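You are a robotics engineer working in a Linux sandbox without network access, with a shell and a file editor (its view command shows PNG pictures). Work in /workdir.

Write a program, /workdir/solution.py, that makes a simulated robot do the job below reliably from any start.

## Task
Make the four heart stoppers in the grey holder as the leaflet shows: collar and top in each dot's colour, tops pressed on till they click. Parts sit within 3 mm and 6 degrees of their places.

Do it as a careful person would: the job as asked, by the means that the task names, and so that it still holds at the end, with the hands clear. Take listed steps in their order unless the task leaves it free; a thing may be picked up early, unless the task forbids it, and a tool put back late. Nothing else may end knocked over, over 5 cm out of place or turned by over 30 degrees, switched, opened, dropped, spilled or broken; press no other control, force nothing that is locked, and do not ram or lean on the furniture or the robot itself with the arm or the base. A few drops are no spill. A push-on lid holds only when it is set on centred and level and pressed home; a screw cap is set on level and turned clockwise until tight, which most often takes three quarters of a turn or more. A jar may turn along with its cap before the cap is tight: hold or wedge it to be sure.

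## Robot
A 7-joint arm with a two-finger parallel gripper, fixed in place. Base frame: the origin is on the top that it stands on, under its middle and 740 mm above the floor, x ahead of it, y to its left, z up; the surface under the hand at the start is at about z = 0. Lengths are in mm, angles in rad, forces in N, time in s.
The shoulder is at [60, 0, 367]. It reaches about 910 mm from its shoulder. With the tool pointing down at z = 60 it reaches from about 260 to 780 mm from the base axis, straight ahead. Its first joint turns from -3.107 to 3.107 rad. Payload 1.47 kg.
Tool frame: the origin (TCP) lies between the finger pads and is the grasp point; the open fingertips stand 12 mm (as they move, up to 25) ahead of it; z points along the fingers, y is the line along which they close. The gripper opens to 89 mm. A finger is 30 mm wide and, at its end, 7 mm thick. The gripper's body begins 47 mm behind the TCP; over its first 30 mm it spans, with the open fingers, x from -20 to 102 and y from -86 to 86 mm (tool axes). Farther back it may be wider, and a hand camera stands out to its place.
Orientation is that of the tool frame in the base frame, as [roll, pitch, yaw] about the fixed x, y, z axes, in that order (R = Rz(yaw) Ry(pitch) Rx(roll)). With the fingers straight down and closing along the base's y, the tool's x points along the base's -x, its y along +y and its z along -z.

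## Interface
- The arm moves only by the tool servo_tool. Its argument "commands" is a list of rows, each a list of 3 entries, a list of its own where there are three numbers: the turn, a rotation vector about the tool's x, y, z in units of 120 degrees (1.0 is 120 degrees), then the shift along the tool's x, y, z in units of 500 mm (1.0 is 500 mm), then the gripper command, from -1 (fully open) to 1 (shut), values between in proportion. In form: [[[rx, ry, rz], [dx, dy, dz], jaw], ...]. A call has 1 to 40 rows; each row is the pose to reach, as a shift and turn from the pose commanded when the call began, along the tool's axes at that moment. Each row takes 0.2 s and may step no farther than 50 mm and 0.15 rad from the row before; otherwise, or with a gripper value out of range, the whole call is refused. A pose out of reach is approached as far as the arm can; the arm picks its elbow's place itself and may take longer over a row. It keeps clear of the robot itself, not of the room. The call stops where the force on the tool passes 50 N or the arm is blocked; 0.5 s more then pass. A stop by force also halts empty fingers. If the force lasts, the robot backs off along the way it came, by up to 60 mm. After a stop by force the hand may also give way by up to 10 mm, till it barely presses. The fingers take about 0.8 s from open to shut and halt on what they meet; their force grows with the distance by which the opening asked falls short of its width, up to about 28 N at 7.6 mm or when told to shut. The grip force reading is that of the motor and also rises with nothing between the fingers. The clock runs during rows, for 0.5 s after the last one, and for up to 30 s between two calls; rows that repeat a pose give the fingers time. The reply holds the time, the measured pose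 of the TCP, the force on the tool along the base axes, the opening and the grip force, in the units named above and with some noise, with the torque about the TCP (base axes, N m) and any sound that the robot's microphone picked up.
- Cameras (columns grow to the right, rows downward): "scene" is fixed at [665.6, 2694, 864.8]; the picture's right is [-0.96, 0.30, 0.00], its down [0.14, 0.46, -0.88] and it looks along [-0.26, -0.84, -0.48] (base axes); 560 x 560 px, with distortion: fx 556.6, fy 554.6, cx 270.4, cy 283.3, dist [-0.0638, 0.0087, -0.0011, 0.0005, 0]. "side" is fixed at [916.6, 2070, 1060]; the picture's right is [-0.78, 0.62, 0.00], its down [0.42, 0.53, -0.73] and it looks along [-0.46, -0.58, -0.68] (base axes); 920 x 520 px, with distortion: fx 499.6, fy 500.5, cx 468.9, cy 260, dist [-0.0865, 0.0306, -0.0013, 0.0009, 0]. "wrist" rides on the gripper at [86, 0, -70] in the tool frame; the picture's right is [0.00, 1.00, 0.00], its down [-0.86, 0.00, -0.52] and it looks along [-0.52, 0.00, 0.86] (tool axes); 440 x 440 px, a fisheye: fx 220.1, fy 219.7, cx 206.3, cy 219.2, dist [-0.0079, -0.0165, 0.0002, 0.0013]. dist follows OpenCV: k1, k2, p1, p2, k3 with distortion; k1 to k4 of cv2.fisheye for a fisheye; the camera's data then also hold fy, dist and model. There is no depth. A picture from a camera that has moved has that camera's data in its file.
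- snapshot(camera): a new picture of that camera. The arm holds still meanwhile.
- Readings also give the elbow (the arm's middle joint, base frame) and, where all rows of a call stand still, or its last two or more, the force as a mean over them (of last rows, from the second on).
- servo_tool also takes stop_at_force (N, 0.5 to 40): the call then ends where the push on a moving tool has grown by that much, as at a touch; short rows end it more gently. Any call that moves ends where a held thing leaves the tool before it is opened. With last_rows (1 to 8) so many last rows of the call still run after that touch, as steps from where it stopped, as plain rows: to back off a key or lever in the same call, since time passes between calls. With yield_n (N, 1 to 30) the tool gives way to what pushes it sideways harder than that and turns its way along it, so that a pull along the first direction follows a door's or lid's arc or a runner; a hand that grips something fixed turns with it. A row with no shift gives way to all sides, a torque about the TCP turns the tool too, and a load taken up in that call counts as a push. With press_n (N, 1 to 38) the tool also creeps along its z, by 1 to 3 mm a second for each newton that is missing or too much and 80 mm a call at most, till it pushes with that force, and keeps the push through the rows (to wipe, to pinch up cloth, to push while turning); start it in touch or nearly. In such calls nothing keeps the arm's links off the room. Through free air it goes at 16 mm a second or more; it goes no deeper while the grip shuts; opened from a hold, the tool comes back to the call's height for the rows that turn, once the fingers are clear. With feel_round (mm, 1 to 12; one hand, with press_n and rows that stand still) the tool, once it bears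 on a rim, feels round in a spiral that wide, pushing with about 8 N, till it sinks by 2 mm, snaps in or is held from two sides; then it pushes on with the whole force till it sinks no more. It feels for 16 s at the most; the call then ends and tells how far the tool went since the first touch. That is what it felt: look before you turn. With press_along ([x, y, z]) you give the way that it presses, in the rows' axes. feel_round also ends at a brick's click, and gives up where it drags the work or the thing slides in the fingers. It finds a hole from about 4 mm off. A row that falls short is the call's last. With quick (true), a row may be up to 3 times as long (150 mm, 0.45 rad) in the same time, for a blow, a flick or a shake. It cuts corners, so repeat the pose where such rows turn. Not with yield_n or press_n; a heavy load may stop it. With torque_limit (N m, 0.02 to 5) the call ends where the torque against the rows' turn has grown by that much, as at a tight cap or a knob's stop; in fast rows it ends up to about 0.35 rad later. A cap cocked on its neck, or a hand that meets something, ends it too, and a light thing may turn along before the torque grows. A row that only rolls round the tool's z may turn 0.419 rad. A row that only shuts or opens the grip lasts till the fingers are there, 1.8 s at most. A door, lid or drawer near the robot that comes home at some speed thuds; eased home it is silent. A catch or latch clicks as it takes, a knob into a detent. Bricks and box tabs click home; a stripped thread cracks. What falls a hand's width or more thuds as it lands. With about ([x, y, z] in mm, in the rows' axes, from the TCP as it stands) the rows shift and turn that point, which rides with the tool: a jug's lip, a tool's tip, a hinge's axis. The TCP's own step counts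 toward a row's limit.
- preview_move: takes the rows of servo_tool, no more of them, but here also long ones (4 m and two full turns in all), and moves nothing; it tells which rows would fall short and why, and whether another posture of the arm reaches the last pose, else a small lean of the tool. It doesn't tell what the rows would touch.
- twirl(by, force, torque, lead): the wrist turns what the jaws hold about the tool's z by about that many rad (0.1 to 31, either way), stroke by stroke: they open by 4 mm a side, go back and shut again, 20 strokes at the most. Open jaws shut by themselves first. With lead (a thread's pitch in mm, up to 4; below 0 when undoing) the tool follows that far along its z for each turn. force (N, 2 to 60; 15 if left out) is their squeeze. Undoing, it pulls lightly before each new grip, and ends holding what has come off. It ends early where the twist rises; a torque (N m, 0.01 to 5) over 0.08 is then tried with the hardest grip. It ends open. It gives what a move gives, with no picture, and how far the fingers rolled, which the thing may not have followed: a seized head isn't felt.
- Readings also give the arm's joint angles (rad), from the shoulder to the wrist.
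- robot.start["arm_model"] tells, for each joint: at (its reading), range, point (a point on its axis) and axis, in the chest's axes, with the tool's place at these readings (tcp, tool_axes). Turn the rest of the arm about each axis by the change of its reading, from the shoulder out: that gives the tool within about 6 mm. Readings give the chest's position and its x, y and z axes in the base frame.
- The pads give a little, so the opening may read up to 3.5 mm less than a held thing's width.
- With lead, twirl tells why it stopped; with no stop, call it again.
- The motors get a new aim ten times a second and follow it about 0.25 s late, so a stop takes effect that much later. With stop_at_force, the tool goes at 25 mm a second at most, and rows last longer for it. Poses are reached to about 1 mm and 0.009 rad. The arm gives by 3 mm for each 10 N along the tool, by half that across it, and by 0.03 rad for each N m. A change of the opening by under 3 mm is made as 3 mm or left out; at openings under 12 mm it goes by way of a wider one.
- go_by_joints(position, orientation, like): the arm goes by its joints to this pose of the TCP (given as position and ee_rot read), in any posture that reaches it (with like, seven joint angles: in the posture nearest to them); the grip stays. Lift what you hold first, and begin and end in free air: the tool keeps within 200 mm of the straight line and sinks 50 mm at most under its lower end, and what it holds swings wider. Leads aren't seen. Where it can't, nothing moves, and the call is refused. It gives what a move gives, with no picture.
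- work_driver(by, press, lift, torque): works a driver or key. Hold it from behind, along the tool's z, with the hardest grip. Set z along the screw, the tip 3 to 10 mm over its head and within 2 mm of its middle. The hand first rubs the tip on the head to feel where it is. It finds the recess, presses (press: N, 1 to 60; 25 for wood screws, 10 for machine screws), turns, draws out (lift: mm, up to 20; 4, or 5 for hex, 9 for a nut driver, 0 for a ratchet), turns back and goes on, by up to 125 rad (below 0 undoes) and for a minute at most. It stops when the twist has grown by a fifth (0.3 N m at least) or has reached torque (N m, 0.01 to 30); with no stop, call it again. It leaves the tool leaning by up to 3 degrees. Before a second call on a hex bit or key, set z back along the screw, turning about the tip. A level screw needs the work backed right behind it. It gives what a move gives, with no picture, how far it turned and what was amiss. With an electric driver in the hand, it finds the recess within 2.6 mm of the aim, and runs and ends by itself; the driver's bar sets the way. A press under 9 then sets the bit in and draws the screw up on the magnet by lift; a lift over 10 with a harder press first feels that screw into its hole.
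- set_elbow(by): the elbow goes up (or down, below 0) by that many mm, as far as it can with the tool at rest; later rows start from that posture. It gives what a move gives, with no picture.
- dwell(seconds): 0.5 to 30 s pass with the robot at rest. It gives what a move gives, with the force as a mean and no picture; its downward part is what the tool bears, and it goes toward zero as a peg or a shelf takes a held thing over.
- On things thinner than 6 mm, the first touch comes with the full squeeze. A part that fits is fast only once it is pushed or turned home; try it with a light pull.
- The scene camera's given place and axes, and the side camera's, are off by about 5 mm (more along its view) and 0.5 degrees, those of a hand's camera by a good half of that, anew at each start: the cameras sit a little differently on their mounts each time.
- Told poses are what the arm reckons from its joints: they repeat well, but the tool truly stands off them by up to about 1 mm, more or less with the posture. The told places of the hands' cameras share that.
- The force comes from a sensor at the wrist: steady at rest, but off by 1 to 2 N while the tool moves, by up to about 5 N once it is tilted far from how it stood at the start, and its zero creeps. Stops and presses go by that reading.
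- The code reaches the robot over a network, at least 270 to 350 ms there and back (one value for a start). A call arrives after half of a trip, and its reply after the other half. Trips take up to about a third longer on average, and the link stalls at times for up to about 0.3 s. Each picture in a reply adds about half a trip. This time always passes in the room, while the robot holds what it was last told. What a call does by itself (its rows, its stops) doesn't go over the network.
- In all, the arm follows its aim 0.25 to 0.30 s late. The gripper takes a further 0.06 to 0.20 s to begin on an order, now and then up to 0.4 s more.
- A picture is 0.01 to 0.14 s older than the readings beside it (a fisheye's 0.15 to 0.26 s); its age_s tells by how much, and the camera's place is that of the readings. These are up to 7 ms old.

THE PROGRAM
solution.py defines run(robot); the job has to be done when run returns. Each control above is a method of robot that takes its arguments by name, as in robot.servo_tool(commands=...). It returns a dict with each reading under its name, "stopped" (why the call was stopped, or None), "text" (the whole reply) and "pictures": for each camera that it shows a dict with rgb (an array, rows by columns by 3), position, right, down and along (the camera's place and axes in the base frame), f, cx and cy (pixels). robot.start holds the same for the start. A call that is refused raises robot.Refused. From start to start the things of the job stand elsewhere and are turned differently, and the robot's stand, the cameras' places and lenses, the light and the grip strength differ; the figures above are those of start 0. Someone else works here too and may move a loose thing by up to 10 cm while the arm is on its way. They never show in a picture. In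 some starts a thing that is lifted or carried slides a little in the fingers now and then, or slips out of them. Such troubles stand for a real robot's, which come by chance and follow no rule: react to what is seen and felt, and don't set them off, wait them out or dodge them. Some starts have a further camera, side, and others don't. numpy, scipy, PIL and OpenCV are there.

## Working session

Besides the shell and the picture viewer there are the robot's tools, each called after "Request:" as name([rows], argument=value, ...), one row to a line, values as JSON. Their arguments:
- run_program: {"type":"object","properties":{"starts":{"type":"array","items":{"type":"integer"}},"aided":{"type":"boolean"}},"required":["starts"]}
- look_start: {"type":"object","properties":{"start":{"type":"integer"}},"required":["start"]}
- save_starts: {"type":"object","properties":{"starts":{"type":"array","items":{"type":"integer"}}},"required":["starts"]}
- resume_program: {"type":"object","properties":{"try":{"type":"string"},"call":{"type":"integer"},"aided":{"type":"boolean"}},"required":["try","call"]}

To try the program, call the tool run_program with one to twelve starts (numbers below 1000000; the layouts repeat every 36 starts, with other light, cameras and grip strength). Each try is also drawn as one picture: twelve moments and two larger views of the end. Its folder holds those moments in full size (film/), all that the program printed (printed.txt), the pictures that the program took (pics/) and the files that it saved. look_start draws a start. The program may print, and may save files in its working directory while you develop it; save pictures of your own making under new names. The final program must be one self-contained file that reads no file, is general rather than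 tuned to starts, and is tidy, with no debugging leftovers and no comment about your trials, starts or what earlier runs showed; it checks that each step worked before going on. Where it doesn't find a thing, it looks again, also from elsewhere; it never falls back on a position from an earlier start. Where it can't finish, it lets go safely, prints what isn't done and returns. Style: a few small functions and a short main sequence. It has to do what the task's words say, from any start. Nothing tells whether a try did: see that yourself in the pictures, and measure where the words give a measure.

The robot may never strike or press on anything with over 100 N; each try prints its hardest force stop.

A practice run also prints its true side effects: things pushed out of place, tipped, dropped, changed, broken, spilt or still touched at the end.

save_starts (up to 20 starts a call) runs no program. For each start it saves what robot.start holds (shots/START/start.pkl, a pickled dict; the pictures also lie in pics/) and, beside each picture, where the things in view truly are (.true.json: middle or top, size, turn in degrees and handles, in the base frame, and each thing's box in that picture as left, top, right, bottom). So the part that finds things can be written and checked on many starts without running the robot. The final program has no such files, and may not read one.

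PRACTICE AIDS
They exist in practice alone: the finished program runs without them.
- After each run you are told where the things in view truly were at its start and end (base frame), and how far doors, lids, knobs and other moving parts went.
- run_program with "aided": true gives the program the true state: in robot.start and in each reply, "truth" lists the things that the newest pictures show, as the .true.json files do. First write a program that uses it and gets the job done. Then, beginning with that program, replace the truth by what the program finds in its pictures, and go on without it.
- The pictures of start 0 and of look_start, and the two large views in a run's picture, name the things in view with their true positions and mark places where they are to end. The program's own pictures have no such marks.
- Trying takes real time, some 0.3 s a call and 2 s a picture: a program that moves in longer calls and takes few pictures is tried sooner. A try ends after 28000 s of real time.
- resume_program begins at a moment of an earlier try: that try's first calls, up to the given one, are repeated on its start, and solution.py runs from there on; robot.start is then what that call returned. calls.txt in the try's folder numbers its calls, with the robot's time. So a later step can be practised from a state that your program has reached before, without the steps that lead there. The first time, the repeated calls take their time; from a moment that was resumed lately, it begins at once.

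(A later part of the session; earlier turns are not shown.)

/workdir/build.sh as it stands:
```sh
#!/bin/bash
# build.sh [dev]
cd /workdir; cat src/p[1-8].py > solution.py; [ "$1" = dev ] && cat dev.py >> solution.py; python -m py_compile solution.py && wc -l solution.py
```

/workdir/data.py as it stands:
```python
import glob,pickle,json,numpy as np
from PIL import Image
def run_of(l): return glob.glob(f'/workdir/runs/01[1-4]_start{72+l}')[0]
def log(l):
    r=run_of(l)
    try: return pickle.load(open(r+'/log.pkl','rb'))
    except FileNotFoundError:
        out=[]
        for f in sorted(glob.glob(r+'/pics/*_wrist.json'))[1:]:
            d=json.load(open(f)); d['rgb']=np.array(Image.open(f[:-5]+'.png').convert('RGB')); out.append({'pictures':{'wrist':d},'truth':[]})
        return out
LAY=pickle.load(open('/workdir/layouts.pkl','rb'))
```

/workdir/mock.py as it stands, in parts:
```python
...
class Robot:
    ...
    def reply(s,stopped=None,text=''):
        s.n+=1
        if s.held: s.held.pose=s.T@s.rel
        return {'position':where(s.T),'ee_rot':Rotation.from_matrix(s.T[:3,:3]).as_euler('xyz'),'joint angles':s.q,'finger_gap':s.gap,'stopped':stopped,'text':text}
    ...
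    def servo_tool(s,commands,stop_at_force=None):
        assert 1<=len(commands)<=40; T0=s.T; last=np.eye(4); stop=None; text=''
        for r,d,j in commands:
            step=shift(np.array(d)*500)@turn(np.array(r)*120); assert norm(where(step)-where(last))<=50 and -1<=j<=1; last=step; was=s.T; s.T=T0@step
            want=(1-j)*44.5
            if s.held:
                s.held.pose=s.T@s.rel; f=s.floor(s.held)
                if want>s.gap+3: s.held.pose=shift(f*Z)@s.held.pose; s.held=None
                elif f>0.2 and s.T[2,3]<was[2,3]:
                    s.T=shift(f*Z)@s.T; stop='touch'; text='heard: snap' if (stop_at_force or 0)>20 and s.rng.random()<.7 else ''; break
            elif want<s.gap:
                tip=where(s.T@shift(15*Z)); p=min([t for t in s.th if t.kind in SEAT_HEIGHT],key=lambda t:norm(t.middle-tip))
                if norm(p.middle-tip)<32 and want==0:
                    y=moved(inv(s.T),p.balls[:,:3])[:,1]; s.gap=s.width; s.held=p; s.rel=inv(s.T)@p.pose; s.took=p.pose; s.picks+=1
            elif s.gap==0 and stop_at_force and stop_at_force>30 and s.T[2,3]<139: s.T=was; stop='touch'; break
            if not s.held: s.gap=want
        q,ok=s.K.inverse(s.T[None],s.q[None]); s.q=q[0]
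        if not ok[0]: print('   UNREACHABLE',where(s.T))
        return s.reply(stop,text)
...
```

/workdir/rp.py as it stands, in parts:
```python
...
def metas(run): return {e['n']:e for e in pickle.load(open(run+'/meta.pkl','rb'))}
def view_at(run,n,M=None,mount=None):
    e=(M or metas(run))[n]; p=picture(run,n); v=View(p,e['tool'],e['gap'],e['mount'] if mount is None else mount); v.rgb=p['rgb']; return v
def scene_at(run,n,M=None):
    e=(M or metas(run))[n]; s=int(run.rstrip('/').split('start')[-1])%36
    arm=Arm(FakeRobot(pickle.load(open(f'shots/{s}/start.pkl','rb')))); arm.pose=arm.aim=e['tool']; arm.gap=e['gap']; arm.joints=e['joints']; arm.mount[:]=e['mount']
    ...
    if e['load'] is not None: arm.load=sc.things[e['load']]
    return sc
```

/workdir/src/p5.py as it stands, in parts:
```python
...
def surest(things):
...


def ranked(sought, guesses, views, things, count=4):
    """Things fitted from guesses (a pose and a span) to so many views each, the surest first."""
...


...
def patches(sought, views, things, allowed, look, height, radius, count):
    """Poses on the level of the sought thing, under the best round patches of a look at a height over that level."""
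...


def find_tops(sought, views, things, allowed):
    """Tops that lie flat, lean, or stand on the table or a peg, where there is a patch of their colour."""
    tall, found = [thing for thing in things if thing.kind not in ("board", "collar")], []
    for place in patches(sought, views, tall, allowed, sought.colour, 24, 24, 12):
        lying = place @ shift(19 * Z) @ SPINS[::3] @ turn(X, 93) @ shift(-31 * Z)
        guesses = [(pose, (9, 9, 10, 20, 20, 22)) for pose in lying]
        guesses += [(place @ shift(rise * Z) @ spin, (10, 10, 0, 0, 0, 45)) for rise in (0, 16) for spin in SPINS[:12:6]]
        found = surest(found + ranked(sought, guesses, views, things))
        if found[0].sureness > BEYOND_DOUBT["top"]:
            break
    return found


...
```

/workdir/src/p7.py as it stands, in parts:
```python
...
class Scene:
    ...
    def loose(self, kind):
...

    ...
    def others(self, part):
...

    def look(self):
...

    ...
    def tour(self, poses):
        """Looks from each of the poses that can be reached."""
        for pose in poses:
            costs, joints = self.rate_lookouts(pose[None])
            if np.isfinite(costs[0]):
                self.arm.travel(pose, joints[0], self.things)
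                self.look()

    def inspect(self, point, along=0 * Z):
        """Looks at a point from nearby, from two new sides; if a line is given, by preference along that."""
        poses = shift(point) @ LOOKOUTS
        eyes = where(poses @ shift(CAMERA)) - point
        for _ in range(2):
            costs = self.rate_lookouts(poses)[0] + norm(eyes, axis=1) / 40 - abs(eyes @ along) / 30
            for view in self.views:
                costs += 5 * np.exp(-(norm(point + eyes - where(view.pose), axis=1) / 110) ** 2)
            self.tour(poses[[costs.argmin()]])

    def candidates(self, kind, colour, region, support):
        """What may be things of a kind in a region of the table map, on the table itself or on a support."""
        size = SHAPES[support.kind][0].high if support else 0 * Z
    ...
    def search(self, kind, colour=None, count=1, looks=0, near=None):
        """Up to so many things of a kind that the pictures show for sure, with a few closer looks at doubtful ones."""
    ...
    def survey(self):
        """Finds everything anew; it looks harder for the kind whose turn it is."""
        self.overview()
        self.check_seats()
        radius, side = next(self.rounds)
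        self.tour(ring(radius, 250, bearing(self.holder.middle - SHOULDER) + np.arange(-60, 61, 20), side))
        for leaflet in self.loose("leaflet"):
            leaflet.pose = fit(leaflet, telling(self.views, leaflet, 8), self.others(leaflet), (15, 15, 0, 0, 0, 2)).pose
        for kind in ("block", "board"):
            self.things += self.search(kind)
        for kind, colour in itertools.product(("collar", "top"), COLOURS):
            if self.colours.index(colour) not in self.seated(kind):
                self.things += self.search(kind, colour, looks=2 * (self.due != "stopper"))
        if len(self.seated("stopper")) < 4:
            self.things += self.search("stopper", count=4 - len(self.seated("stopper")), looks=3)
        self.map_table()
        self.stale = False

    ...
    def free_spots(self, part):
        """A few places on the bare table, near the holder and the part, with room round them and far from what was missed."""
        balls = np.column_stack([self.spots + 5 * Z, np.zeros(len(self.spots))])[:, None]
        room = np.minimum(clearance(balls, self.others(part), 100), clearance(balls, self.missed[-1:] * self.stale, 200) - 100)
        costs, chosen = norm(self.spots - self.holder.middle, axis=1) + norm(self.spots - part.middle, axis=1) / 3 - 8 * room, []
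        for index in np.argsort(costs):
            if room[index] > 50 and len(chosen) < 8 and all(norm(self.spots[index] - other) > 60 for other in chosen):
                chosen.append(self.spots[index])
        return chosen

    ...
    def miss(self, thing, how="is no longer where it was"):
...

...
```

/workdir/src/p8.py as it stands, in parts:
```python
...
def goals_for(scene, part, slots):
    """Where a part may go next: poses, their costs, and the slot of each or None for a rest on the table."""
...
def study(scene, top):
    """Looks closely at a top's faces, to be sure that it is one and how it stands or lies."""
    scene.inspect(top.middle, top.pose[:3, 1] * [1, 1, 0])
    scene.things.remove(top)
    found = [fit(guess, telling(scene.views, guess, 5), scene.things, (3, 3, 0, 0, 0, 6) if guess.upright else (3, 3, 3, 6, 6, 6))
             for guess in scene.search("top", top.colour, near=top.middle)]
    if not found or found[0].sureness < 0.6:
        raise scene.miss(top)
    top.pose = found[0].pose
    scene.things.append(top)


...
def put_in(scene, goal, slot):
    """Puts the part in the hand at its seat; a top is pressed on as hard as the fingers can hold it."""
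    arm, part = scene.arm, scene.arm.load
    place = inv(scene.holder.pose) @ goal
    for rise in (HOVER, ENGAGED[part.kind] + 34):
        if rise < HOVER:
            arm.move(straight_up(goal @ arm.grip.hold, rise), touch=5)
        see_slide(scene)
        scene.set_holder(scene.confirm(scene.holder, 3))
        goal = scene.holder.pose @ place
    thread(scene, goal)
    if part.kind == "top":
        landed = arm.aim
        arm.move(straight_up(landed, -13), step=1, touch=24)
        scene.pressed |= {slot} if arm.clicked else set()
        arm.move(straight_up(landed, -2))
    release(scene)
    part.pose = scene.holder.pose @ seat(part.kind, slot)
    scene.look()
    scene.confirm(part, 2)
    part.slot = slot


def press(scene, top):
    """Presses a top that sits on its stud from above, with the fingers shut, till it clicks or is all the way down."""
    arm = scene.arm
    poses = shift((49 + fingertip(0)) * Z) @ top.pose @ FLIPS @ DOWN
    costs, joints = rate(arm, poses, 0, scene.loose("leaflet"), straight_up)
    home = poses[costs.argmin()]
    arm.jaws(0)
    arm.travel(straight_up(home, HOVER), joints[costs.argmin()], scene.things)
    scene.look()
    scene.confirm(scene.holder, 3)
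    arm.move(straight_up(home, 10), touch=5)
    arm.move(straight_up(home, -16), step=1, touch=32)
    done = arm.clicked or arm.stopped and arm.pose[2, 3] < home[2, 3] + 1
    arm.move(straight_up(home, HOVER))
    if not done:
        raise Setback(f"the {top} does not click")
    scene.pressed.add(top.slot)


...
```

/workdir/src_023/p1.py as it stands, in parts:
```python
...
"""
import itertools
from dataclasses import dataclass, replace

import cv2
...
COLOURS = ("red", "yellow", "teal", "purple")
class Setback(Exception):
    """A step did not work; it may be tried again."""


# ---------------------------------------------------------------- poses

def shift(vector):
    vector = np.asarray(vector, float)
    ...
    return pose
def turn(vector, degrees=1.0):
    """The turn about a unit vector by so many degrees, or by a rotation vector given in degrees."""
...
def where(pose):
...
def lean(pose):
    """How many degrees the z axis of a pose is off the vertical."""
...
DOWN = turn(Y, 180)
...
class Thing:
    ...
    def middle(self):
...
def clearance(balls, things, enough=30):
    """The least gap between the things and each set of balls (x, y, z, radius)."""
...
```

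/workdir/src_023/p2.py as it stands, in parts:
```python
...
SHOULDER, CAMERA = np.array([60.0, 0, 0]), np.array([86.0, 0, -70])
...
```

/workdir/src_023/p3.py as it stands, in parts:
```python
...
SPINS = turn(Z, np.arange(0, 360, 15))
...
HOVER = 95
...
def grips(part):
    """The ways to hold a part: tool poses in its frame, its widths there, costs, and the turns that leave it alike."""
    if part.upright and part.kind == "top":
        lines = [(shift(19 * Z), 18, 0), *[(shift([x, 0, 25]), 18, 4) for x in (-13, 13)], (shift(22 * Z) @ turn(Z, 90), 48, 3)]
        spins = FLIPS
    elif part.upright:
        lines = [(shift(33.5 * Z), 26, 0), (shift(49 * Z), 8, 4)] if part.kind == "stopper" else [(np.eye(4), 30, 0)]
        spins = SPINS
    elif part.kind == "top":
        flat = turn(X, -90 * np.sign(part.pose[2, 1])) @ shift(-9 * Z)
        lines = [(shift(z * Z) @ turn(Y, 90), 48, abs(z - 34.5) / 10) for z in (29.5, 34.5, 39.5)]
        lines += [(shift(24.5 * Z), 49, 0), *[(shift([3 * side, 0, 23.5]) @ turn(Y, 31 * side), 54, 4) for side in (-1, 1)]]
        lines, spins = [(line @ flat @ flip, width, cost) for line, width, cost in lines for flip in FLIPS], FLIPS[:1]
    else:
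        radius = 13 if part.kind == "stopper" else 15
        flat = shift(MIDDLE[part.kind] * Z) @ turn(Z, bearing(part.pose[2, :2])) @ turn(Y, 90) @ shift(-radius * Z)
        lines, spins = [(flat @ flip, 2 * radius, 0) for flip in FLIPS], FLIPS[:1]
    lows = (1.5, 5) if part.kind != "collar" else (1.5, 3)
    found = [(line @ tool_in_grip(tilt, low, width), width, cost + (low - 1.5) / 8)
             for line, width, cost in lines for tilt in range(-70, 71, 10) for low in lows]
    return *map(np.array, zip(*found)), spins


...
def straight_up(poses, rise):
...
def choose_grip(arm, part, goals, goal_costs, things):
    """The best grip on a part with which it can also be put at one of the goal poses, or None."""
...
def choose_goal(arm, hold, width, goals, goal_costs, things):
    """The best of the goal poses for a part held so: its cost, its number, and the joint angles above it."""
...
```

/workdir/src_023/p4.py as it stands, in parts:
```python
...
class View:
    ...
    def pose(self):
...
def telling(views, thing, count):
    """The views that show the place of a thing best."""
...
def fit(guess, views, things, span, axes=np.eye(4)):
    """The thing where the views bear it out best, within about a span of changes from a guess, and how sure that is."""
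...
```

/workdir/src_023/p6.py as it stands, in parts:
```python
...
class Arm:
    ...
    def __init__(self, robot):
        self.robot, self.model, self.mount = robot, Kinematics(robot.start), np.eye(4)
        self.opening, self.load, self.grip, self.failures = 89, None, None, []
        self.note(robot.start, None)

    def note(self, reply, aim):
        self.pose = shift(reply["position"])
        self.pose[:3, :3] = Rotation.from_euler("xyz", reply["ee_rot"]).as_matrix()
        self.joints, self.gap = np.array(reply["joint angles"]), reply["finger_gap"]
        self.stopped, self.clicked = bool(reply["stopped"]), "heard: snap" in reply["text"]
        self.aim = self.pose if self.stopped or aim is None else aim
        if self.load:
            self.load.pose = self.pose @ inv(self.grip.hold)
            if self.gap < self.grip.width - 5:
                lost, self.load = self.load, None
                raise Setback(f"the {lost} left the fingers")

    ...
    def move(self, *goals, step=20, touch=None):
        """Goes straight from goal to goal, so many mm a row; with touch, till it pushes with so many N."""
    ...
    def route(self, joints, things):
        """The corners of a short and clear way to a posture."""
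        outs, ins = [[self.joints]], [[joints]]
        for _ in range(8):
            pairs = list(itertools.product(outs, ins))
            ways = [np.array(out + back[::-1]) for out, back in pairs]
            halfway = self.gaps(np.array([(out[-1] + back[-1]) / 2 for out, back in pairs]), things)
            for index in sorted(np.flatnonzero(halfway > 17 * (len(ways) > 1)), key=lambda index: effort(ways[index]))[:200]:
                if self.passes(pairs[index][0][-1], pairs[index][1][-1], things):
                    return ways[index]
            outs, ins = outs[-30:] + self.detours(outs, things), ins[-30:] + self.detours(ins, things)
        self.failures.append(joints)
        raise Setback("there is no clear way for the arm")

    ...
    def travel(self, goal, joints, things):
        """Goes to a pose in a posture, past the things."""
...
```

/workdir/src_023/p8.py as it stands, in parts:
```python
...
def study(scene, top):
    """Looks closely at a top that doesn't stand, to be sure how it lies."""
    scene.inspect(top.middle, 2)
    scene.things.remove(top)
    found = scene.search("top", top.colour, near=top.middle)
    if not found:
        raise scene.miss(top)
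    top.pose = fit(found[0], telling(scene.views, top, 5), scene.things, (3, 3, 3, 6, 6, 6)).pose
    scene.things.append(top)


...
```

View /workdir/v/m.png

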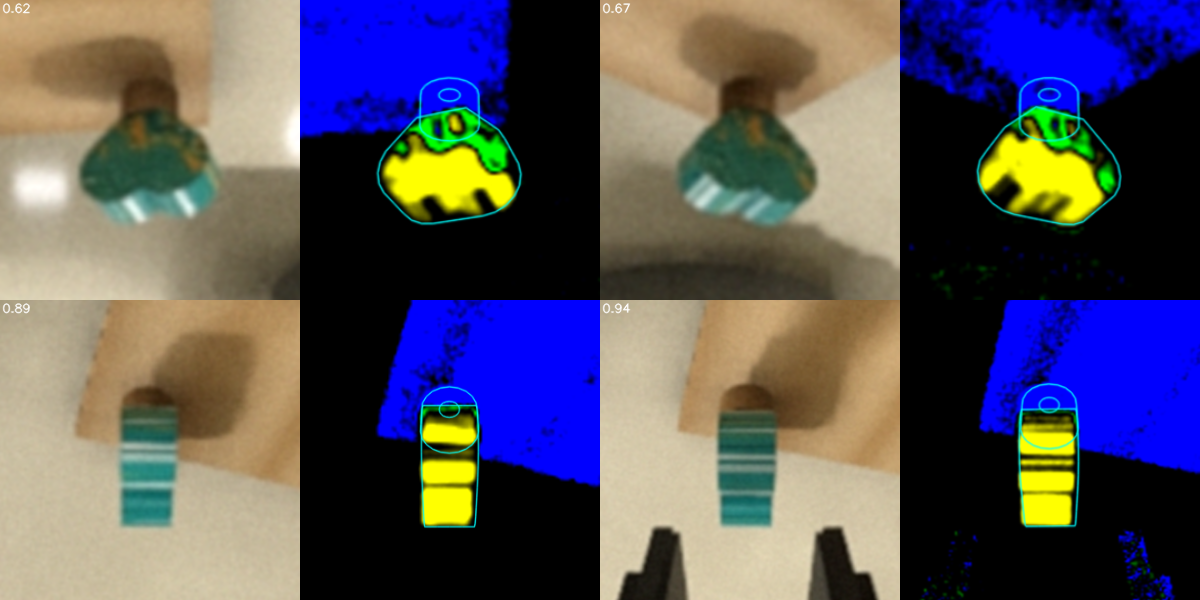

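```bash
cd /workdir && python - <<'E'
def sub(f, a, b):
    s = open(f).read(); assert s.count(a) == 1, (f, a, s.count(a)); open(f, "w").write(s.replace(a, b))
sub("src/p5.py", '''    """Tops that lie flat, lean, or stand on the table or a peg, where there is a patch of their colour."""
    tall, found = [thing for thing in things if thing.kind not in ("board", "collar")], []
    for place in patches(sought, views, tall, allowed, sought.colour, 24, 24, 12):
        lying = place @ shift(19 * Z) @ SPINS[::3] @ turn(X, 93) @ shift(-31 * Z)
        guesses = [(pose, (9, 9, 10, 20, 20, 22)) for pose in lying]
        guesses += [(place @ shift(rise * Z) @ spin, (10, 10, 0, 0, 0, 45)) for rise in (0, 16) for spin in SPINS[:12:6]]
        found = surest(found + ranked(sought, guesses, views, things))
''', '''    """Tops where there is a patch of their colour: lying or leaning, on edge, on the neck, on a peg or on the lobes."""
    tall, found = [thing for thing in things if thing.kind not in ("board", "collar")], []
    lying = shift(19 * Z) @ SPINS[::3] @ turn(X, 93) @ shift(-31 * Z)
    on_edge = shift(22 * Z) @ SPINS[::3] @ turn(Y, 68) @ shift(-31 * Z)
    rests = [(pose, (9, 9, 10, 20, 20, 22)) for pose in lying] + [(pose, (9, 9, 0, 0, 0, 22)) for pose in on_edge]
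    rests += [(spin @ pose, (10, 10, 0, 0, 0, 45)) for pose in (np.eye(4), shift(16 * Z), shift(49 * Z) @ DOWN) for spin in SPINS[:12:6]]
    for place in patches(sought, views, tall, allowed, sought.colour, 24, 24, 12):
        found = surest(found + ranked(sought, [(place @ pose, span) for pose, span in rests], views, things))
''')
sub("src/p3.py", '''    if part.upright and part.kind == "top":
''', '''    if part.kind == "top" and abs(part.pose[2, 1]) < 0.5 and lean(part.pose) < 110:
''')
sub("src/p6.py", '''        self.opening, self.load, self.grip, self.failures = 89, None, None, []
''', '''        self.opening, self.load, self.grip, self.clicks, self.failures = 89, None, None, 0, []
''')
sub("src/p6.py", '''        self.stopped, self.clicked = bool(reply["stopped"]), "heard: snap" in reply["text"]
''', '''        self.stopped, self.clicks = bool(reply["stopped"]), self.clicks + ("heard: snap" in reply["text"])
''')
sub("src/p6.py", '''        raise Setback("there is no clear way for the arm")''', '''        raise NoWay("there is no clear way for the arm")''')
sub("src/p1.py", '''    """A step did not work; it may be tried again."""
''', '''    """A step did not work; it may be tried again."""


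class NoWay(Setback):
    """The arm has not set out, because it can't get past what is in between."""
''')
sub("src/p1.py", '''import itertools
''', '''import itertools
from contextlib import suppress
''')
sub("src/p7.py", '''                self.arm.travel(pose, joints[0], self.things)
                self.look()
''', '''                with suppress(NoWay):
                    self.arm.travel(pose, joints[0], self.things)
                    self.look()
''')
sub("src/p7.py", '''        eyes = where(poses @ shift(CAMERA)) - point
        for _ in range(2):
''', '''        eyes, enough = where(poses @ shift(CAMERA)) - point, len(self.views) + 2
        for _ in range(8):
''')
sub("src/p7.py", '''            self.tour(poses[[costs.argmin()]])
''', '''            self.tour(poses[[costs.argmin()]])
            if len(self.views) == enough:
                return
''')
sub("src/p7.py", '''looks=2 * (self.due != "stopper"))''', '''looks=2)''')
sub("src/p7.py", '''        room = np.minimum(clearance(balls, self.others(part), 100), clearance(balls, self.missed[-1:] * self.stale, 200) - 100)
''', '''        shunned = self.loose("stand") + self.missed[-1:] * self.stale
        room = np.minimum(clearance(balls, self.others(part), 100), clearance(balls, shunned, 200) - 100)
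''')
sub("src/p8.py", '''    found = [fit(guess, telling(scene.views, guess, 5), scene.things, (3, 3, 0, 0, 0, 6) if guess.upright else (3, 3, 3, 6, 6, 6))
             for guess in scene.search("top", top.colour, near=top.middle)]
    if not found or found[0].sureness < 0.6:
        raise scene.miss(top)
    top.pose = found[0].pose
''', '''    found = scene.search("top", top.colour, near=top.middle)
    if not found:
        raise scene.miss(top)
    span = (3, 3, 0, 0, 0, 6) if found[0].upright else (3, 3, 3, 6, 6, 6)
    top.pose = fit(found[0], telling(scene.views, found[0], 5), scene.things, span).pose
''')
sub("src/p8.py", '''        landed = arm.aim
        arm.move(straight_up(landed, -13), step=1, touch=24)
        scene.pressed |= {slot} if arm.clicked else set()
        arm.move(straight_up(landed, -2))
''', '''        landed, clicks = arm.aim, arm.clicks
        arm.move(straight_up(landed, -17), step=1, touch=23)
        arm.move(straight_up(landed, -2))
        if arm.clicks > clicks:
            scene.pressed.add(slot)
''')
sub("src/p8.py", '''    home = poses[costs.argmin()]
''', '''    home, clicks = poses[costs.argmin()], arm.clicks
''')
sub("src/p8.py", '''    arm.move(straight_up(home, -16), step=1, touch=32)
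    done = arm.clicked or arm.stopped and arm.pose[2, 3] < home[2, 3] + 1
    arm.move(straight_up(home, HOVER))
    if not done:
''', '''    arm.move(straight_up(home, -28), step=1.3, touch=30)
    down = arm.stopped and arm.pose[2, 3] < home[2, 3] + 3
    arm.move(straight_up(home, 10), straight_up(home, HOVER))
    if arm.clicks == clicks and not down:
''')
E
cat > t53.py <<'E'
from rp import *
import time
run='runs/024_start7'; M=metas(run)
for n0,n1,col in((131,148,'purple'),(156,171,'purple'),(210,227,'purple'),(296,313,'red'),(153,154,'purple'),(326,327,'red')):
    sc=scene_at(run,n1,M); sc.views=[view_at(run,n,M,sc.arm.mount) for n in range(n0,n1+1)]
    sc.things=[t for t in sc.things if not(t.kind=='top' and t.colour==col) and t.kind!='clutter']; t=time.time()
    tr=[o for e in M.values() if n0<=e['n']<=n1 for o in e['truth'] if o['name']==col+' heart top'][-1]
    f=sc.search('top',col,near=None if n1-n0>2 else np.array(tr['centre']))
    print(n0,[(x.middle,round(float(lean(x.pose))),x.pose[2,:3],round(x.sureness,2)) for x in f],tr['centre'],tr['tilt'],round(time.time()-t,1))
    if n1-n0<2:
        sc.spots=np.array([[500,0,0],[400,-100,0],[600,-50,0.]]); p=f[0]; sc.things.append(p); sc.colours=COLOURS
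        g=choose_grip(sc.arm,p,*goals_for(sc,p,[])[:2],sc.things); print('  grip',g.cost,g.width,g.opening,lean(p.pose@g.hold@DOWN),lean(g.hold@DOWN))
        for spin in (0,70):
            p.pose=shift([*p.middle[:2],49])@turn(Z,spin)@DOWN@turn(X,0.3); g=choose_grip(sc.arm,p,*goals_for(sc,p,[])[:2],sc.things)
            G,C,_=goals_for(sc,p,[]); b=choose_goal(sc.arm,g.hold,g.width,G,C,sc.others(p))[1]
            print('  upside down',g.cost,g.width,g.opening,lean(p.pose@g.hold@DOWN),'rest lean',lean(G[b]),lean(G[b]@g.hold@DOWN))
E
export OMP_NUM_THREADS=1 OPENBLAS_NUM_THREADS=1; python t53.py
```

```text
131 [(array([ 126.8 , -425.34,   19.57]), 68, array([-0.93,  0.  ,  0.37]), np.float64(0.76))] [126.0, -425.0, 19.0] 69 7.5
156 [(array([ 127.46, -425.66,   19.57]), 68, array([-0.93,  0.  ,  0.37]), np.float64(0.68))] [126.0, -425.0, 19.0] 69 11.9
210 [(array([ 127.19, -425.66,   19.57]), 68, array([-0.93,  0.  ,  0.37]), np.float64(0.7))] [126.0, -425.0, 19.0] 69 12.0
296 [(array([554.45, -21.15,  19.57]), 68, array([-0.93,  0.  ,  0.37]), np.float64(0.87))] [554.0, -21.0, 19.0] 69 3.9
153 [(array([ 126.99, -425.46,   19.57]), 68, array([-0.93,  0.  ,  0.37]), np.float64(0.66))] [126.0, -425.0, 19.0] 69 2.1
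  grip 3.269433053392716 18 36 27.999999999999996 40.000000000000014
  upside down 12.98398900709491 48 66 29.700000000000028 rest lean 92.99999999999999 56.99999999999998
  upside down 13.089813463746074 48 66 29.700000000000028 rest lean 92.99999999999999 56.99999999999998
326 [(array([553.88, -20.73,  19.57]), 68, array([-0.93,  0.  ,  0.37]), np.float64(1.03))] [554.0, -21.0, 19.0] 69 1.9
  grip 3.0982787571757804 18 36 28.000000000000036 39.99999999999997
  upside down 11.620156519654227 48 66 39.70000000000002 rest lean 92.99999999999999 46.99999999999999
  upside down 11.689978735279762 48 66 29.700000000000028 rest lean 92.99999999999999 56.99999999999998
```

```bash
cd /workdir && ./build.sh dev; export OMP_NUM_THREADS=1 OPENBLAS_NUM_THREADS=1; (python mock.py 1 7 > /tmp/m1.txt 2>&1 & python mock.py -e 21 29 > /tmp/m2.txt 2>&1; wait); cat /tmp/m1.txt /tmp/m2.txt
```

```text
1469 solution.py
layout 1
   pick stopper [412. 668.  41.] cost 9.4 w8/18 tilt 30
   pick yellow top [ 31. 394.  10.] cost 9.9 w48/66 tilt 13
   pick teal top [301. 145.  10.] cost 12.8 w49/67 tilt 20
Setback: the purple top does not click
Setback: the purple top does not click
Setback: the purple top does not click
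Setback: the purple top does not click
Setback: the purple top does not click
Setback: the purple top does not click
Setback: the purple top does not click
Setback: the purple top does not click
Setback: the purple top does not click
Setback: the purple top does not click
Setback: the purple top does not click
Setback: the purple top does not click
Setback: the purple top does not click
Setback: the purple top does not click
Setback: the purple top does not click
Setback: the purple top does not click
Setback: the purple top does not click
Setback: the purple top does not click
Setback: the purple top does not click
Setback: the purple top does not click
Setback: the purple top does not click
Not done: top at hole 2, top at hole 3, top at hole 4
   picks 16 calls 693 t 55
layout 7
Setback: the red top does not click
Setback: the red top does not click
Setback: the red top does not click
Setback: the red top does not click
Setback: the red top does not click
Setback: the red top does not click
Setback: the red top does not click
Setback: the red top does not click
Setback: the red top does not click
Setback: the red top does not click
Setback: the red top does not click
Setback: the red top does not click
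Setback: the red top does not click
Setback: the red top does not click
Setback: the red top does not click
Setback: the red top does not click
Setback: the red top does not click
Setback: the red top does not click
Setback: the red top does not click
Setback: the red top does not click
Setback: the red top does not click
Not done: top at hole 1, top at hole 2, top at hole 4
   picks 13 calls 778 t 44
layout 21
   moved purple collar
Setback: the purple collar is no longer where it was
   slip purple top
Setback: the purple top left the fingers
   slip purple top
Setback: the purple top left the fingers
   slip purple top
Setback: the purple top left the fingers
   moved red collar
   slip purple top
Setback: the purple top left the fingers
   slip purple top
Setback: the purple top left the fingers
   pick teal top [288.  10.  10.] cost 10.8 w48/66 tilt 13
Setback: the red top does not click
Setback: the red top does not click
   moved holder
Setback: the holder is no longer where it was
Setback: the red top does not click
Setback: the red top does not click
Setback: the red top does not click
Setback: the red top does not click
Setback: the red top does not click
Setback: the red top does not click
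Setback: the red top does not click
Setback: the red top does not click
Setback: the red top does not click
   moved holder
   moved holder
Setback: the red top does not click
Setback: the red top does not click
Setback: the red top does not click
Not done: top at hole 1, top at hole 3
   picks 20 calls 729 t 83
layout 29
   pick red top [315. -96.  10.] cost 10.5 w48/58 tilt 13
   UNREACHABLE [287.6 -83.8 125.5]
   pick teal top [369. -17.  10.] cost 10.9 w48/66 tilt 3
Setback: the red top does not click
Setback: the red top does not click
   moved holder
Setback: the holder is no longer where it was
   moved holder
Setback: the holder is no longer where it was
Setback: the red top does not click
Setback: the red top does not click
Setback: the red top does not click
   moved holder
Setback: the red top does not click
Setback: the red top does not click
   moved holder
Setback: the holder is no longer where it was
Setback: the red top does not click
Setback: the red top does not click
Setback: the red top does not click
Setback: the red top does not click
Setback: the red top does not click
Setback: the red top does not click
Setback: the red top does not click
Setback: the red top does not click
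Setback: the red top does not click
Setback: the red top does not click
Setback: the red top does not click
Not done: top at hole 1, top at hole 2, top at hole 3, top at hole 4
   picks 14 calls 680 t 55
```

```bash
cd /workdir && sed -i 's/    down = arm.stopped and arm.pose\[2, 3\] < home\[2, 3\] + 3/    down = abs(arm.pose[2, 3] - home[2, 3]) < 3/' src/p8.py && sed -i 's/stop_at_force>30/stop_at_force>=30/' mock.py && ./build.sh dev; export OMP_NUM_THREADS=1 OPENBLAS_NUM_THREADS=1; (python mock.py 1 7 > /tmp/m1.txt 2>&1 & python mock.py -e 21 29 > /tmp/m2.txt 2>&1; wait); cat /tmp/m1.txt /tmp/m2.txt
```

```text
1469 solution.py
layout 1
   pick stopper [412. 668.  41.] cost 9.4 w8/18 tilt 30
   pick yellow top [ 31. 394.  10.] cost 9.9 w48/66 tilt 13
   pick teal top [301. 145.  10.] cost 12.8 w49/67 tilt 20
All four heart stoppers are made.
   picks 18 calls 329 t 48
layout 7
All four heart stoppers are made.
   picks 15 calls 274 t 36
layout 21
   moved purple collar
Setback: the purple collar is no longer where it was
   slip purple top
Setback: the purple top left the fingers
   slip purple top
Setback: the purple top left the fingers
   slip purple top
Setback: the purple top left the fingers
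   moved red collar
   slip purple top
Setback: the purple top left the fingers
   slip purple top
Setback: the purple top left the fingers
   pick teal top [288.  10.  10.] cost 10.8 w48/66 tilt 13
   slip teal top
Setback: the teal top left the fingers
   moved holder
Setback: the holder is no longer where it was
All four heart stoppers are made.
   picks 23 calls 526 t 81
layout 29
   pick red top [315. -96.  10.] cost 10.5 w48/58 tilt 13
   UNREACHABLE [287.6 -83.8 125.5]
   pick teal top [369. -17.  10.] cost 10.9 w48/66 tilt 3
All four heart stoppers are made.
   picks 17 calls 298 t 44
```

Request:
run_program(starts=[7,110,111,112,113,117], aided=true)

```text
start 7: the program ran to its end; ended at 1396 s after 534 calls; force stops 0; side effects: none; picture: runs/025_start7/film.png
truly, at the start (base frame, mm): stopper holder middle [456.0, -281.0, 20.0], turned 178.0 degrees; steel stopper middle [814.0, -380.0, 36.0], turned 121.0 degrees; red collar middle [410.0, -435.0, 6.0], turned -162.0 degrees; steel stopper middle [256.0, -419.0, 36.0], turned 10.0 degrees; yellow collar middle [760.0, -217.0, 6.0], turned 66.0 degrees; steel stopper middle [746.0, -405.0, 36.0], turned 44.0 degrees; teal collar middle [626.0, -124.0, 6.0], turned -80.0 degrees; steel stopper middle [480.0, -371.0, 36.0], turned -108.0 degrees; purple collar middle [693.0, -263.0, 6.0], turned 141.0 degrees; red heart top middle [92.0, -369.0, 10.0], turned 174.0 degrees; yellow heart top middle [541.0, -166.0, 10.0], turned -164.0 degrees; teal heart top middle [196.0, -253.0, 41.0], turned -162.0 degrees; purple heart top middle [121.0, -433.0, 10.0], turned 67.0 degrees; peg board middle [239.0, -295.0, 14.0], turned -177.0 degrees
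truly, at the end (base frame, mm): stopper holder middle [456.0, -282.0, 20.0], turned 178.0 degrees; steel stopper middle [424.0, -286.0, 42.0], turned -166.0 degrees; red collar middle [548.0, -290.0, 60.0], turned -135.0 degrees; steel stopper middle [548.0, -290.0, 42.0], turned 53.0 degrees; yellow collar middle [486.0, -288.0, 60.0], turned -26.0 degrees; steel stopper middle [362.0, -284.0, 42.0], turned 120.0 degrees; teal collar middle [423.0, -287.0, 60.0], turned -111.0 degrees; steel stopper middle [486.0, -288.0, 42.0], turned -112.0 degrees; purple collar middle [362.0, -284.0, 60.0], turned 153.0 degrees; red heart top middle [548.0, -290.0, 91.0], turned -2.0 degrees; yellow heart top middle [486.0, -288.0, 91.0], turned -2.0 degrees; teal heart top middle [424.0, -286.0, 91.0], turned 178.0 degrees; purple heart top middle [362.0, -284.0, 91.0], turned -2.0 degrees; peg board middle [240.0, -297.0, 14.0], turned -176.0 degrees; stopper leaflet middle [450.0, -582.0, 133.0], turned -180.0 degrees
Setback: the stopper is no longer where it was
Setback: the stopper is no longer where it was
All four heart stoppers are made.
real 1213 wait 495 cpu 409 pics 164 clock 1395.6 MB 492 leaflet still

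start 110: the program ran to its end; ended at 1105 s after 448 calls; force stops 0; side effects: none; picture: runs/025_start110/film.png
truly, at the start (base frame, mm): stopper holder middle [437.0, 34.0, 20.0], turned -118.0 degrees; steel stopper middle [783.0, 91.0, 36.0], turned 157.0 degrees; red collar middle [501.0, -98.0, 6.0], turned -161.0 degrees; steel stopper middle [438.0, 254.0, 36.0], turned -155.0 degrees; yellow collar middle [614.0, 181.0, 6.0], turned 146.0 degrees; steel stopper middle [624.0, 347.0, 36.0], turned 110.0 degrees; teal collar middle [757.0, 304.0, 6.0], turned 150.0 degrees; steel stopper middle [541.0, -25.0, 36.0], turned -168.0 degrees; purple collar middle [340.0, 166.0, 6.0], turned -13.0 degrees; red heart top middle [298.0, -119.0, 26.0], turned -4.0 degrees; yellow heart top middle [417.0, -191.0, 10.0], turned 14.0 degrees; teal heart top middle [203.0, -228.0, 10.0], turned 1.0 degrees; purple heart top middle [332.0, -298.0, 10.0], turned 46.0 degrees; drilled block middle [677.0, 122.0, 19.0], turned -135.0 degrees; stopper leaflet middle [652.0, -173.0, 133.0], turned -135.0 degrees; peg board middle [270.0, -109.0, 14.0], turned -134.0 degrees
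truly, at the end (base frame, mm): stopper holder middle [437.0, 34.0, 20.0], turned -118.0 degrees; steel stopper middle [399.0, -51.0, 42.0], turned 28.0 degrees; red collar middle [486.0, 112.0, 60.0], turned -129.0 degrees; steel stopper middle [486.0, 113.0, 42.0], turned -168.0 degrees; yellow collar middle [457.0, 59.0, 60.0], turned 120.0 degrees; steel stopper middle [429.0, 4.0, 42.0], turned 68.0 degrees; teal collar middle [430.0, 4.0, 60.0], turned -102.0 degrees; steel stopper middle [457.0, 59.0, 42.0], turned -151.0 degrees; purple collar middle [399.0, -51.0, 60.0], turned -57.0 degrees; red heart top middle [486.0, 112.0, 91.0], turned 62.0 degrees; yellow heart top middle [457.0, 59.0, 91.0], turned -117.0 degrees; teal heart top middle [429.0, 4.0, 91.0], turned -118.0 degrees; purple heart top middle [399.0, -51.0, 91.0], turned 62.0 degrees; peg board middle [270.0, -109.0, 14.0], turned -134.0 degrees; stopper leaflet middle [652.0, -173.0, 133.0], turned -135.0 degrees; drilled block middle [677.0, 122.0, 19.0], turned -135.0 degrees
All four heart stoppers are made.
real 913 wait 411 cpu 231 pics 125 clock 1105.0 MB 380 leaflet still

start 111: the program ran to its end; ended at 1261 s after 503 calls; force stops 0; side effects: none; picture: runs/025_start111/film.png
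truly, at the start (base frame, mm): stopper holder middle [328.0, 289.0, 20.0], turned 19.0 degrees; steel stopper middle [229.0, 406.0, 36.0], turned 3.0 degrees; red collar middle [124.0, 511.0, 6.0], turned -124.0 degrees; steel stopper middle [408.0, 158.0, 36.0], turned -49.0 degrees; yellow collar middle [248.0, 568.0, 6.0], turned 0.0 degrees; steel stopper middle [155.0, 335.0, 36.0], turned 157.0 degrees; teal collar middle [231.0, 477.0, 6.0], turned 153.0 degrees; steel stopper middle [423.0, 591.0, 36.0], turned 16.0 degrees; purple collar middle [176.0, 175.0, 6.0], turned -158.0 degrees; red heart top middle [275.0, -132.0, 15.0], turned 154.0 degrees; yellow heart top middle [419.0, -91.0, 10.0], turned -164.0 degrees; teal heart top middle [307.0, -176.0, 10.0], turned -88.0 degrees; purple heart top middle [312.0, 48.0, 20.0], turned 162.0 degrees; drilled block middle [393.0, 465.0, 19.0], turned -90.0 degrees
truly, at the end (base frame, mm): stopper holder middle [328.0, 289.0, 20.0], turned 19.0 degrees; steel stopper middle [296.0, 285.0, 42.0], turned -9.0 degrees; red collar middle [237.0, 266.0, 60.0], turned -161.0 degrees; steel stopper middle [355.0, 305.0, 42.0], turned -31.0 degrees; yellow collar middle [296.0, 285.0, 60.0], turned -12.0 degrees; steel stopper middle [413.0, 325.0, 42.0], turned 132.0 degrees; teal collar middle [355.0, 306.0, 60.0], turned 140.0 degrees; steel stopper middle [237.0, 265.0, 42.0], turned 111.0 degrees; purple collar middle [414.0, 325.0, 60.0], turned -108.0 degrees; red heart top middle [237.0, 265.0, 91.0], turned -161.0 degrees; yellow heart top middle [296.0, 285.0, 91.0], turned -161.0 degrees; teal heart top middle [355.0, 305.0, 91.0], turned -161.0 degrees; purple heart top middle [413.0, 325.0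, 91.0], turned 18.0 degrees; stopper leaflet middle [581.0, 238.0, 133.0], turned -91.0 degrees; drilled block middle [393.0, 465.0, 19.0], turned -90.0 degrees; peg board middle [252.0, -43.0, 14.0], turned -73.0 degrees
Setback: the red collar left the fingers
Setback: the teal collar left the fingers
All four heart stoppers are made.
real 1006 wait 456 cpu 277 pics 151 clock 1260.4 MB 509 leaflet still

start 112: the program ran to its end; ended at 1282 s after 539 calls; force stops 0; side effects: none; picture: runs/025_start112/film.png
truly, at the start (base frame, mm): stopper holder middle [208.0, 300.0, 20.0], turned -90.0 degrees; steel stopper middle [76.0, 497.0, 36.0], turned -116.0 degrees; red collar middle [318.0, 270.0, 6.0], turned -166.0 degrees; steel stopper middle [56.0, 617.0, 36.0], turned -133.0 degrees; yellow collar middle [48.0, 384.0, 6.0], turned -132.0 degrees; steel stopper middle [412.0, 550.0, 36.0], turned -111.0 degrees; teal collar middle [129.0, 355.0, 6.0], turned -143.0 degrees; steel stopper middle [182.0, 509.0, 36.0], turned 35.0 degrees; purple collar middle [315.0, 333.0, 6.0], turned -168.0 degrees; red heart top middle [349.0, 4.0, 10.0], turned -151.0 degrees; yellow heart top middle [286.0, 176.0, 10.0], turned -7.0 degrees; teal heart top middle [106.0, 351.0, 18.0], turned -91.0 degrees; purple heart top middle [33.0, 301.0, 10.0], turned -75.0 degrees; drilled block middle [293.0, 515.0, 19.0], turned -90.0 degrees; peg board middle [218.0, 65.0, 14.0], turned -90.0 degrees; stopper leaflet middle [482.0, 300.0, 133.0], turned -90.0 degrees
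truly, at the end (base frame, mm): stopper holder middle [208.0, 300.0, 20.0], turned -90.0 degrees; steel stopper middle [214.0, 392.0, 42.0], turned -130.0 degrees; red collar middle [215.0, 392.0, 60.0], turned -150.0 degrees; steel stopper middle [214.0, 268.0, 42.0], turned -90.0 degrees; yellow collar middle [215.0, 331.0, 60.0], turned -148.0 degrees; steel stopper middle [214.0, 206.0, 42.0], turned -156.0 degrees; teal collar middle [215.0, 269.0, 60.0], turned 126.0 degrees; steel stopper middle [214.0, 330.0, 42.0], turned 49.0 degrees; purple collar middle [214.0, 206.0, 60.0], turned 178.0 degrees; red heart top middle [214.0, 392.0, 91.0], turned -90.0 degrees; yellow heart top middle [214.0, 330.0, 91.0], turned 90.0 degrees; teal heart top middle [214.0, 268.0, 91.0], turned 90.0 degrees; purple heart top middle [214.0, 206.0, 91.0], turned -90.0 degrees; stopper leaflet middle [482.0, 300.0, 133.0], turned -90.0 degrees; drilled block middle [293.0, 515.0, 19.0], turned -90.0 degrees; peg board middle [218.0, 65.0, 14.0], turned -90.0 degrees
Setback: the yellow collar is no longer where it was
Setback: the red top is no longer where it was
All four heart stoppers are made.
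real 986 wait 482 cpu 254 pics 153 clock 1282.2 MB 442 leaflet still

start 113: the program ran to its end; ended at 1077 s after 429 calls; force stops 0; side effects: none; picture: runs/025_start113/film.png
truly, at the start (base frame, mm): stopper holder middle [423.0, -51.0, 20.0], turned -145.0 degrees; steel stopper middle [652.0, 39.0, 36.0], turned -19.0 degrees; red collar middle [304.0, 19.0, 6.0], turned 115.0 degrees; steel stopper middle [238.0, 117.0, 36.0], turned 103.0 degrees; yellow collar middle [604.0, 170.0, 6.0], turned 51.0 degrees; steel stopper middle [418.0, 170.0, 36.0], turned 102.0 degrees; teal collar middle [589.0, 256.0, 6.0], turned -74.0 degrees; steel stopper middle [522.0, 264.0, 36.0], turned -55.0 degrees; purple collar middle [407.0, 244.0, 6.0], turned 26.0 degrees; red heart top middle [230.0, -252.0, 10.0], turned 150.0 degrees; yellow heart top middle [271.0, 25.0, 15.0], turned -2.0 degrees; teal heart top middle [115.0, -260.0, 10.0], turned -119.0 degrees; purple heart top middle [182.0, -300.0, 10.0], turned 8.0 degrees; stopper leaflet middle [520.0, -209.0, 133.0], turned -137.0 degrees; drilled block middle [571.0, 86.0, 19.0], turned -135.0 degrees; peg board middle [178.0, -160.0, 14.0], turned -140.0 degrees
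truly, at the end (base frame, mm): stopper holder middle [423.0, -51.0, 20.0], turned -145.0 degrees; steel stopper middle [351.0, -110.0, 42.0], turned -147.0 degrees; red collar middle [504.0, -2.0, 60.0], turned 90.0 degrees; steel stopper middle [452.0, -38.0, 42.0], turned 64.0 degrees; yellow collar middle [452.0, -37.0, 60.0], turned -4.0 degrees; steel stopper middle [504.0, -2.0, 42.0], turned 78.0 degrees; teal collar middle [401.0, -75.0, 60.0], turned -114.0 degrees; steel stopper middle [402.0, -74.0, 42.0], turned -92.0 degrees; purple collar middle [351.0, -110.0, 60.0], turned -14.0 degrees; red heart top middle [503.0, -2.0, 91.0], turned 34.0 degrees; yellow heart top middle [452.0, -37.0, 91.0], turned -145.0 degrees; teal heart top middle [402.0, -74.0, 91.0], turned 35.0 degrees; purple heart top middle [351.0, -110.0, 91.0], turned -145.0 degrees; stopper leaflet middle [520.0, -209.0, 133.0], turned -137.0 degrees; drilled block middle [571.0, 86.0, 19.0], turned -135.0 degrees; peg board middle [178.0, -160.0, 14.0], turned -140.0 degrees
All four heart stoppers are made.
real 811 wait 407 cpu 179 pics 123 clock 1076.7 MB 563 leaflet still

start 117: the program ran to its end; ended at 1481 s after 590 calls; force stops 0; side effects: none; picture: runs/025_start117/film.png
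truly, at the start (base frame, mm): stopper holder middle [303.0, -210.0, 20.0], turned 175.0 degrees; steel stopper middle [404.0, -298.0, 36.0], turned -69.0 degrees; red collar middle [316.0, -32.0, 6.0], turned 149.0 degrees; steel stopper middle [555.0, -170.0, 36.0], turned -150.0 degrees; yellow collar middle [612.0, -361.0, 6.0], turned -136.0 degrees; steel stopper middle [644.0, -200.0, 36.0], turned -60.0 degrees; teal collar middle [386.0, -44.0, 6.0], turned 78.0 degrees; steel stopper middle [525.0, 75.0, 36.0], turned 152.0 degrees; purple collar middle [339.0, -310.0, 6.0], turned 147.0 degrees; red heart top middle [29.0, -196.0, 26.0], turned 17.0 degrees; yellow heart top middle [123.0, -246.0, 18.0], turned -30.0 degrees; teal heart top middle [-31.0, -292.0, 10.0], turned 154.0 degrees; purple heart top middle [211.0, -350.0, 10.0], turned 87.0 degrees; drilled block middle [515.0, -293.0, 19.0], turned 180.0 degrees
truly, at the end (base frame, mm): stopper holder middle [303.0, -210.0, 20.0], turned 175.0 degrees; steel stopper middle [273.0, -213.0, 42.0], turned -104.0 degrees; red collar middle [395.0, -222.0, 60.0], turned 130.0 degrees; steel stopper middle [334.0, -218.0, 42.0], turned -170.0 degrees; yellow collar middle [334.0, -217.0, 60.0], turned -65.0 degrees; steel stopper middle [210.0, -208.0, 42.0], turned -22.0 degrees; teal collar middle [273.0, -213.0, 60.0], turned 13.0 degrees; steel stopper middle [395.0, -222.0, 42.0], turned 116.0 degrees; purple collar middle [209.0, -208.0, 60.0], turned 114.0 degrees; red heart top middle [395.0, -222.0, 91.0], turned 176.0 degrees; yellow heart top middle [334.0, -218.0, 91.0], turned 176.0 degrees; teal heart top middle [273.0, -213.0, 91.0], turned -4.0 degrees; purple heart top middle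 [210.0, -208.0, 91.0], turned -5.0 degrees; stopper leaflet middle [300.0, -482.0, 133.0], turned 180.0 degrees; drilled block middle [515.0, -293.0, 19.0], turned 180.0 degrees; peg board middle [47.0, -193.0, 14.0], turned 178.0 degrees
Setback: the stopper left the fingers
Setback: the yellow top could not be gripped
All four heart stoppers are made.
real 1182 wait 538 cpu 352 pics 174 clock 1480.6 MB 625 leaflet still
```

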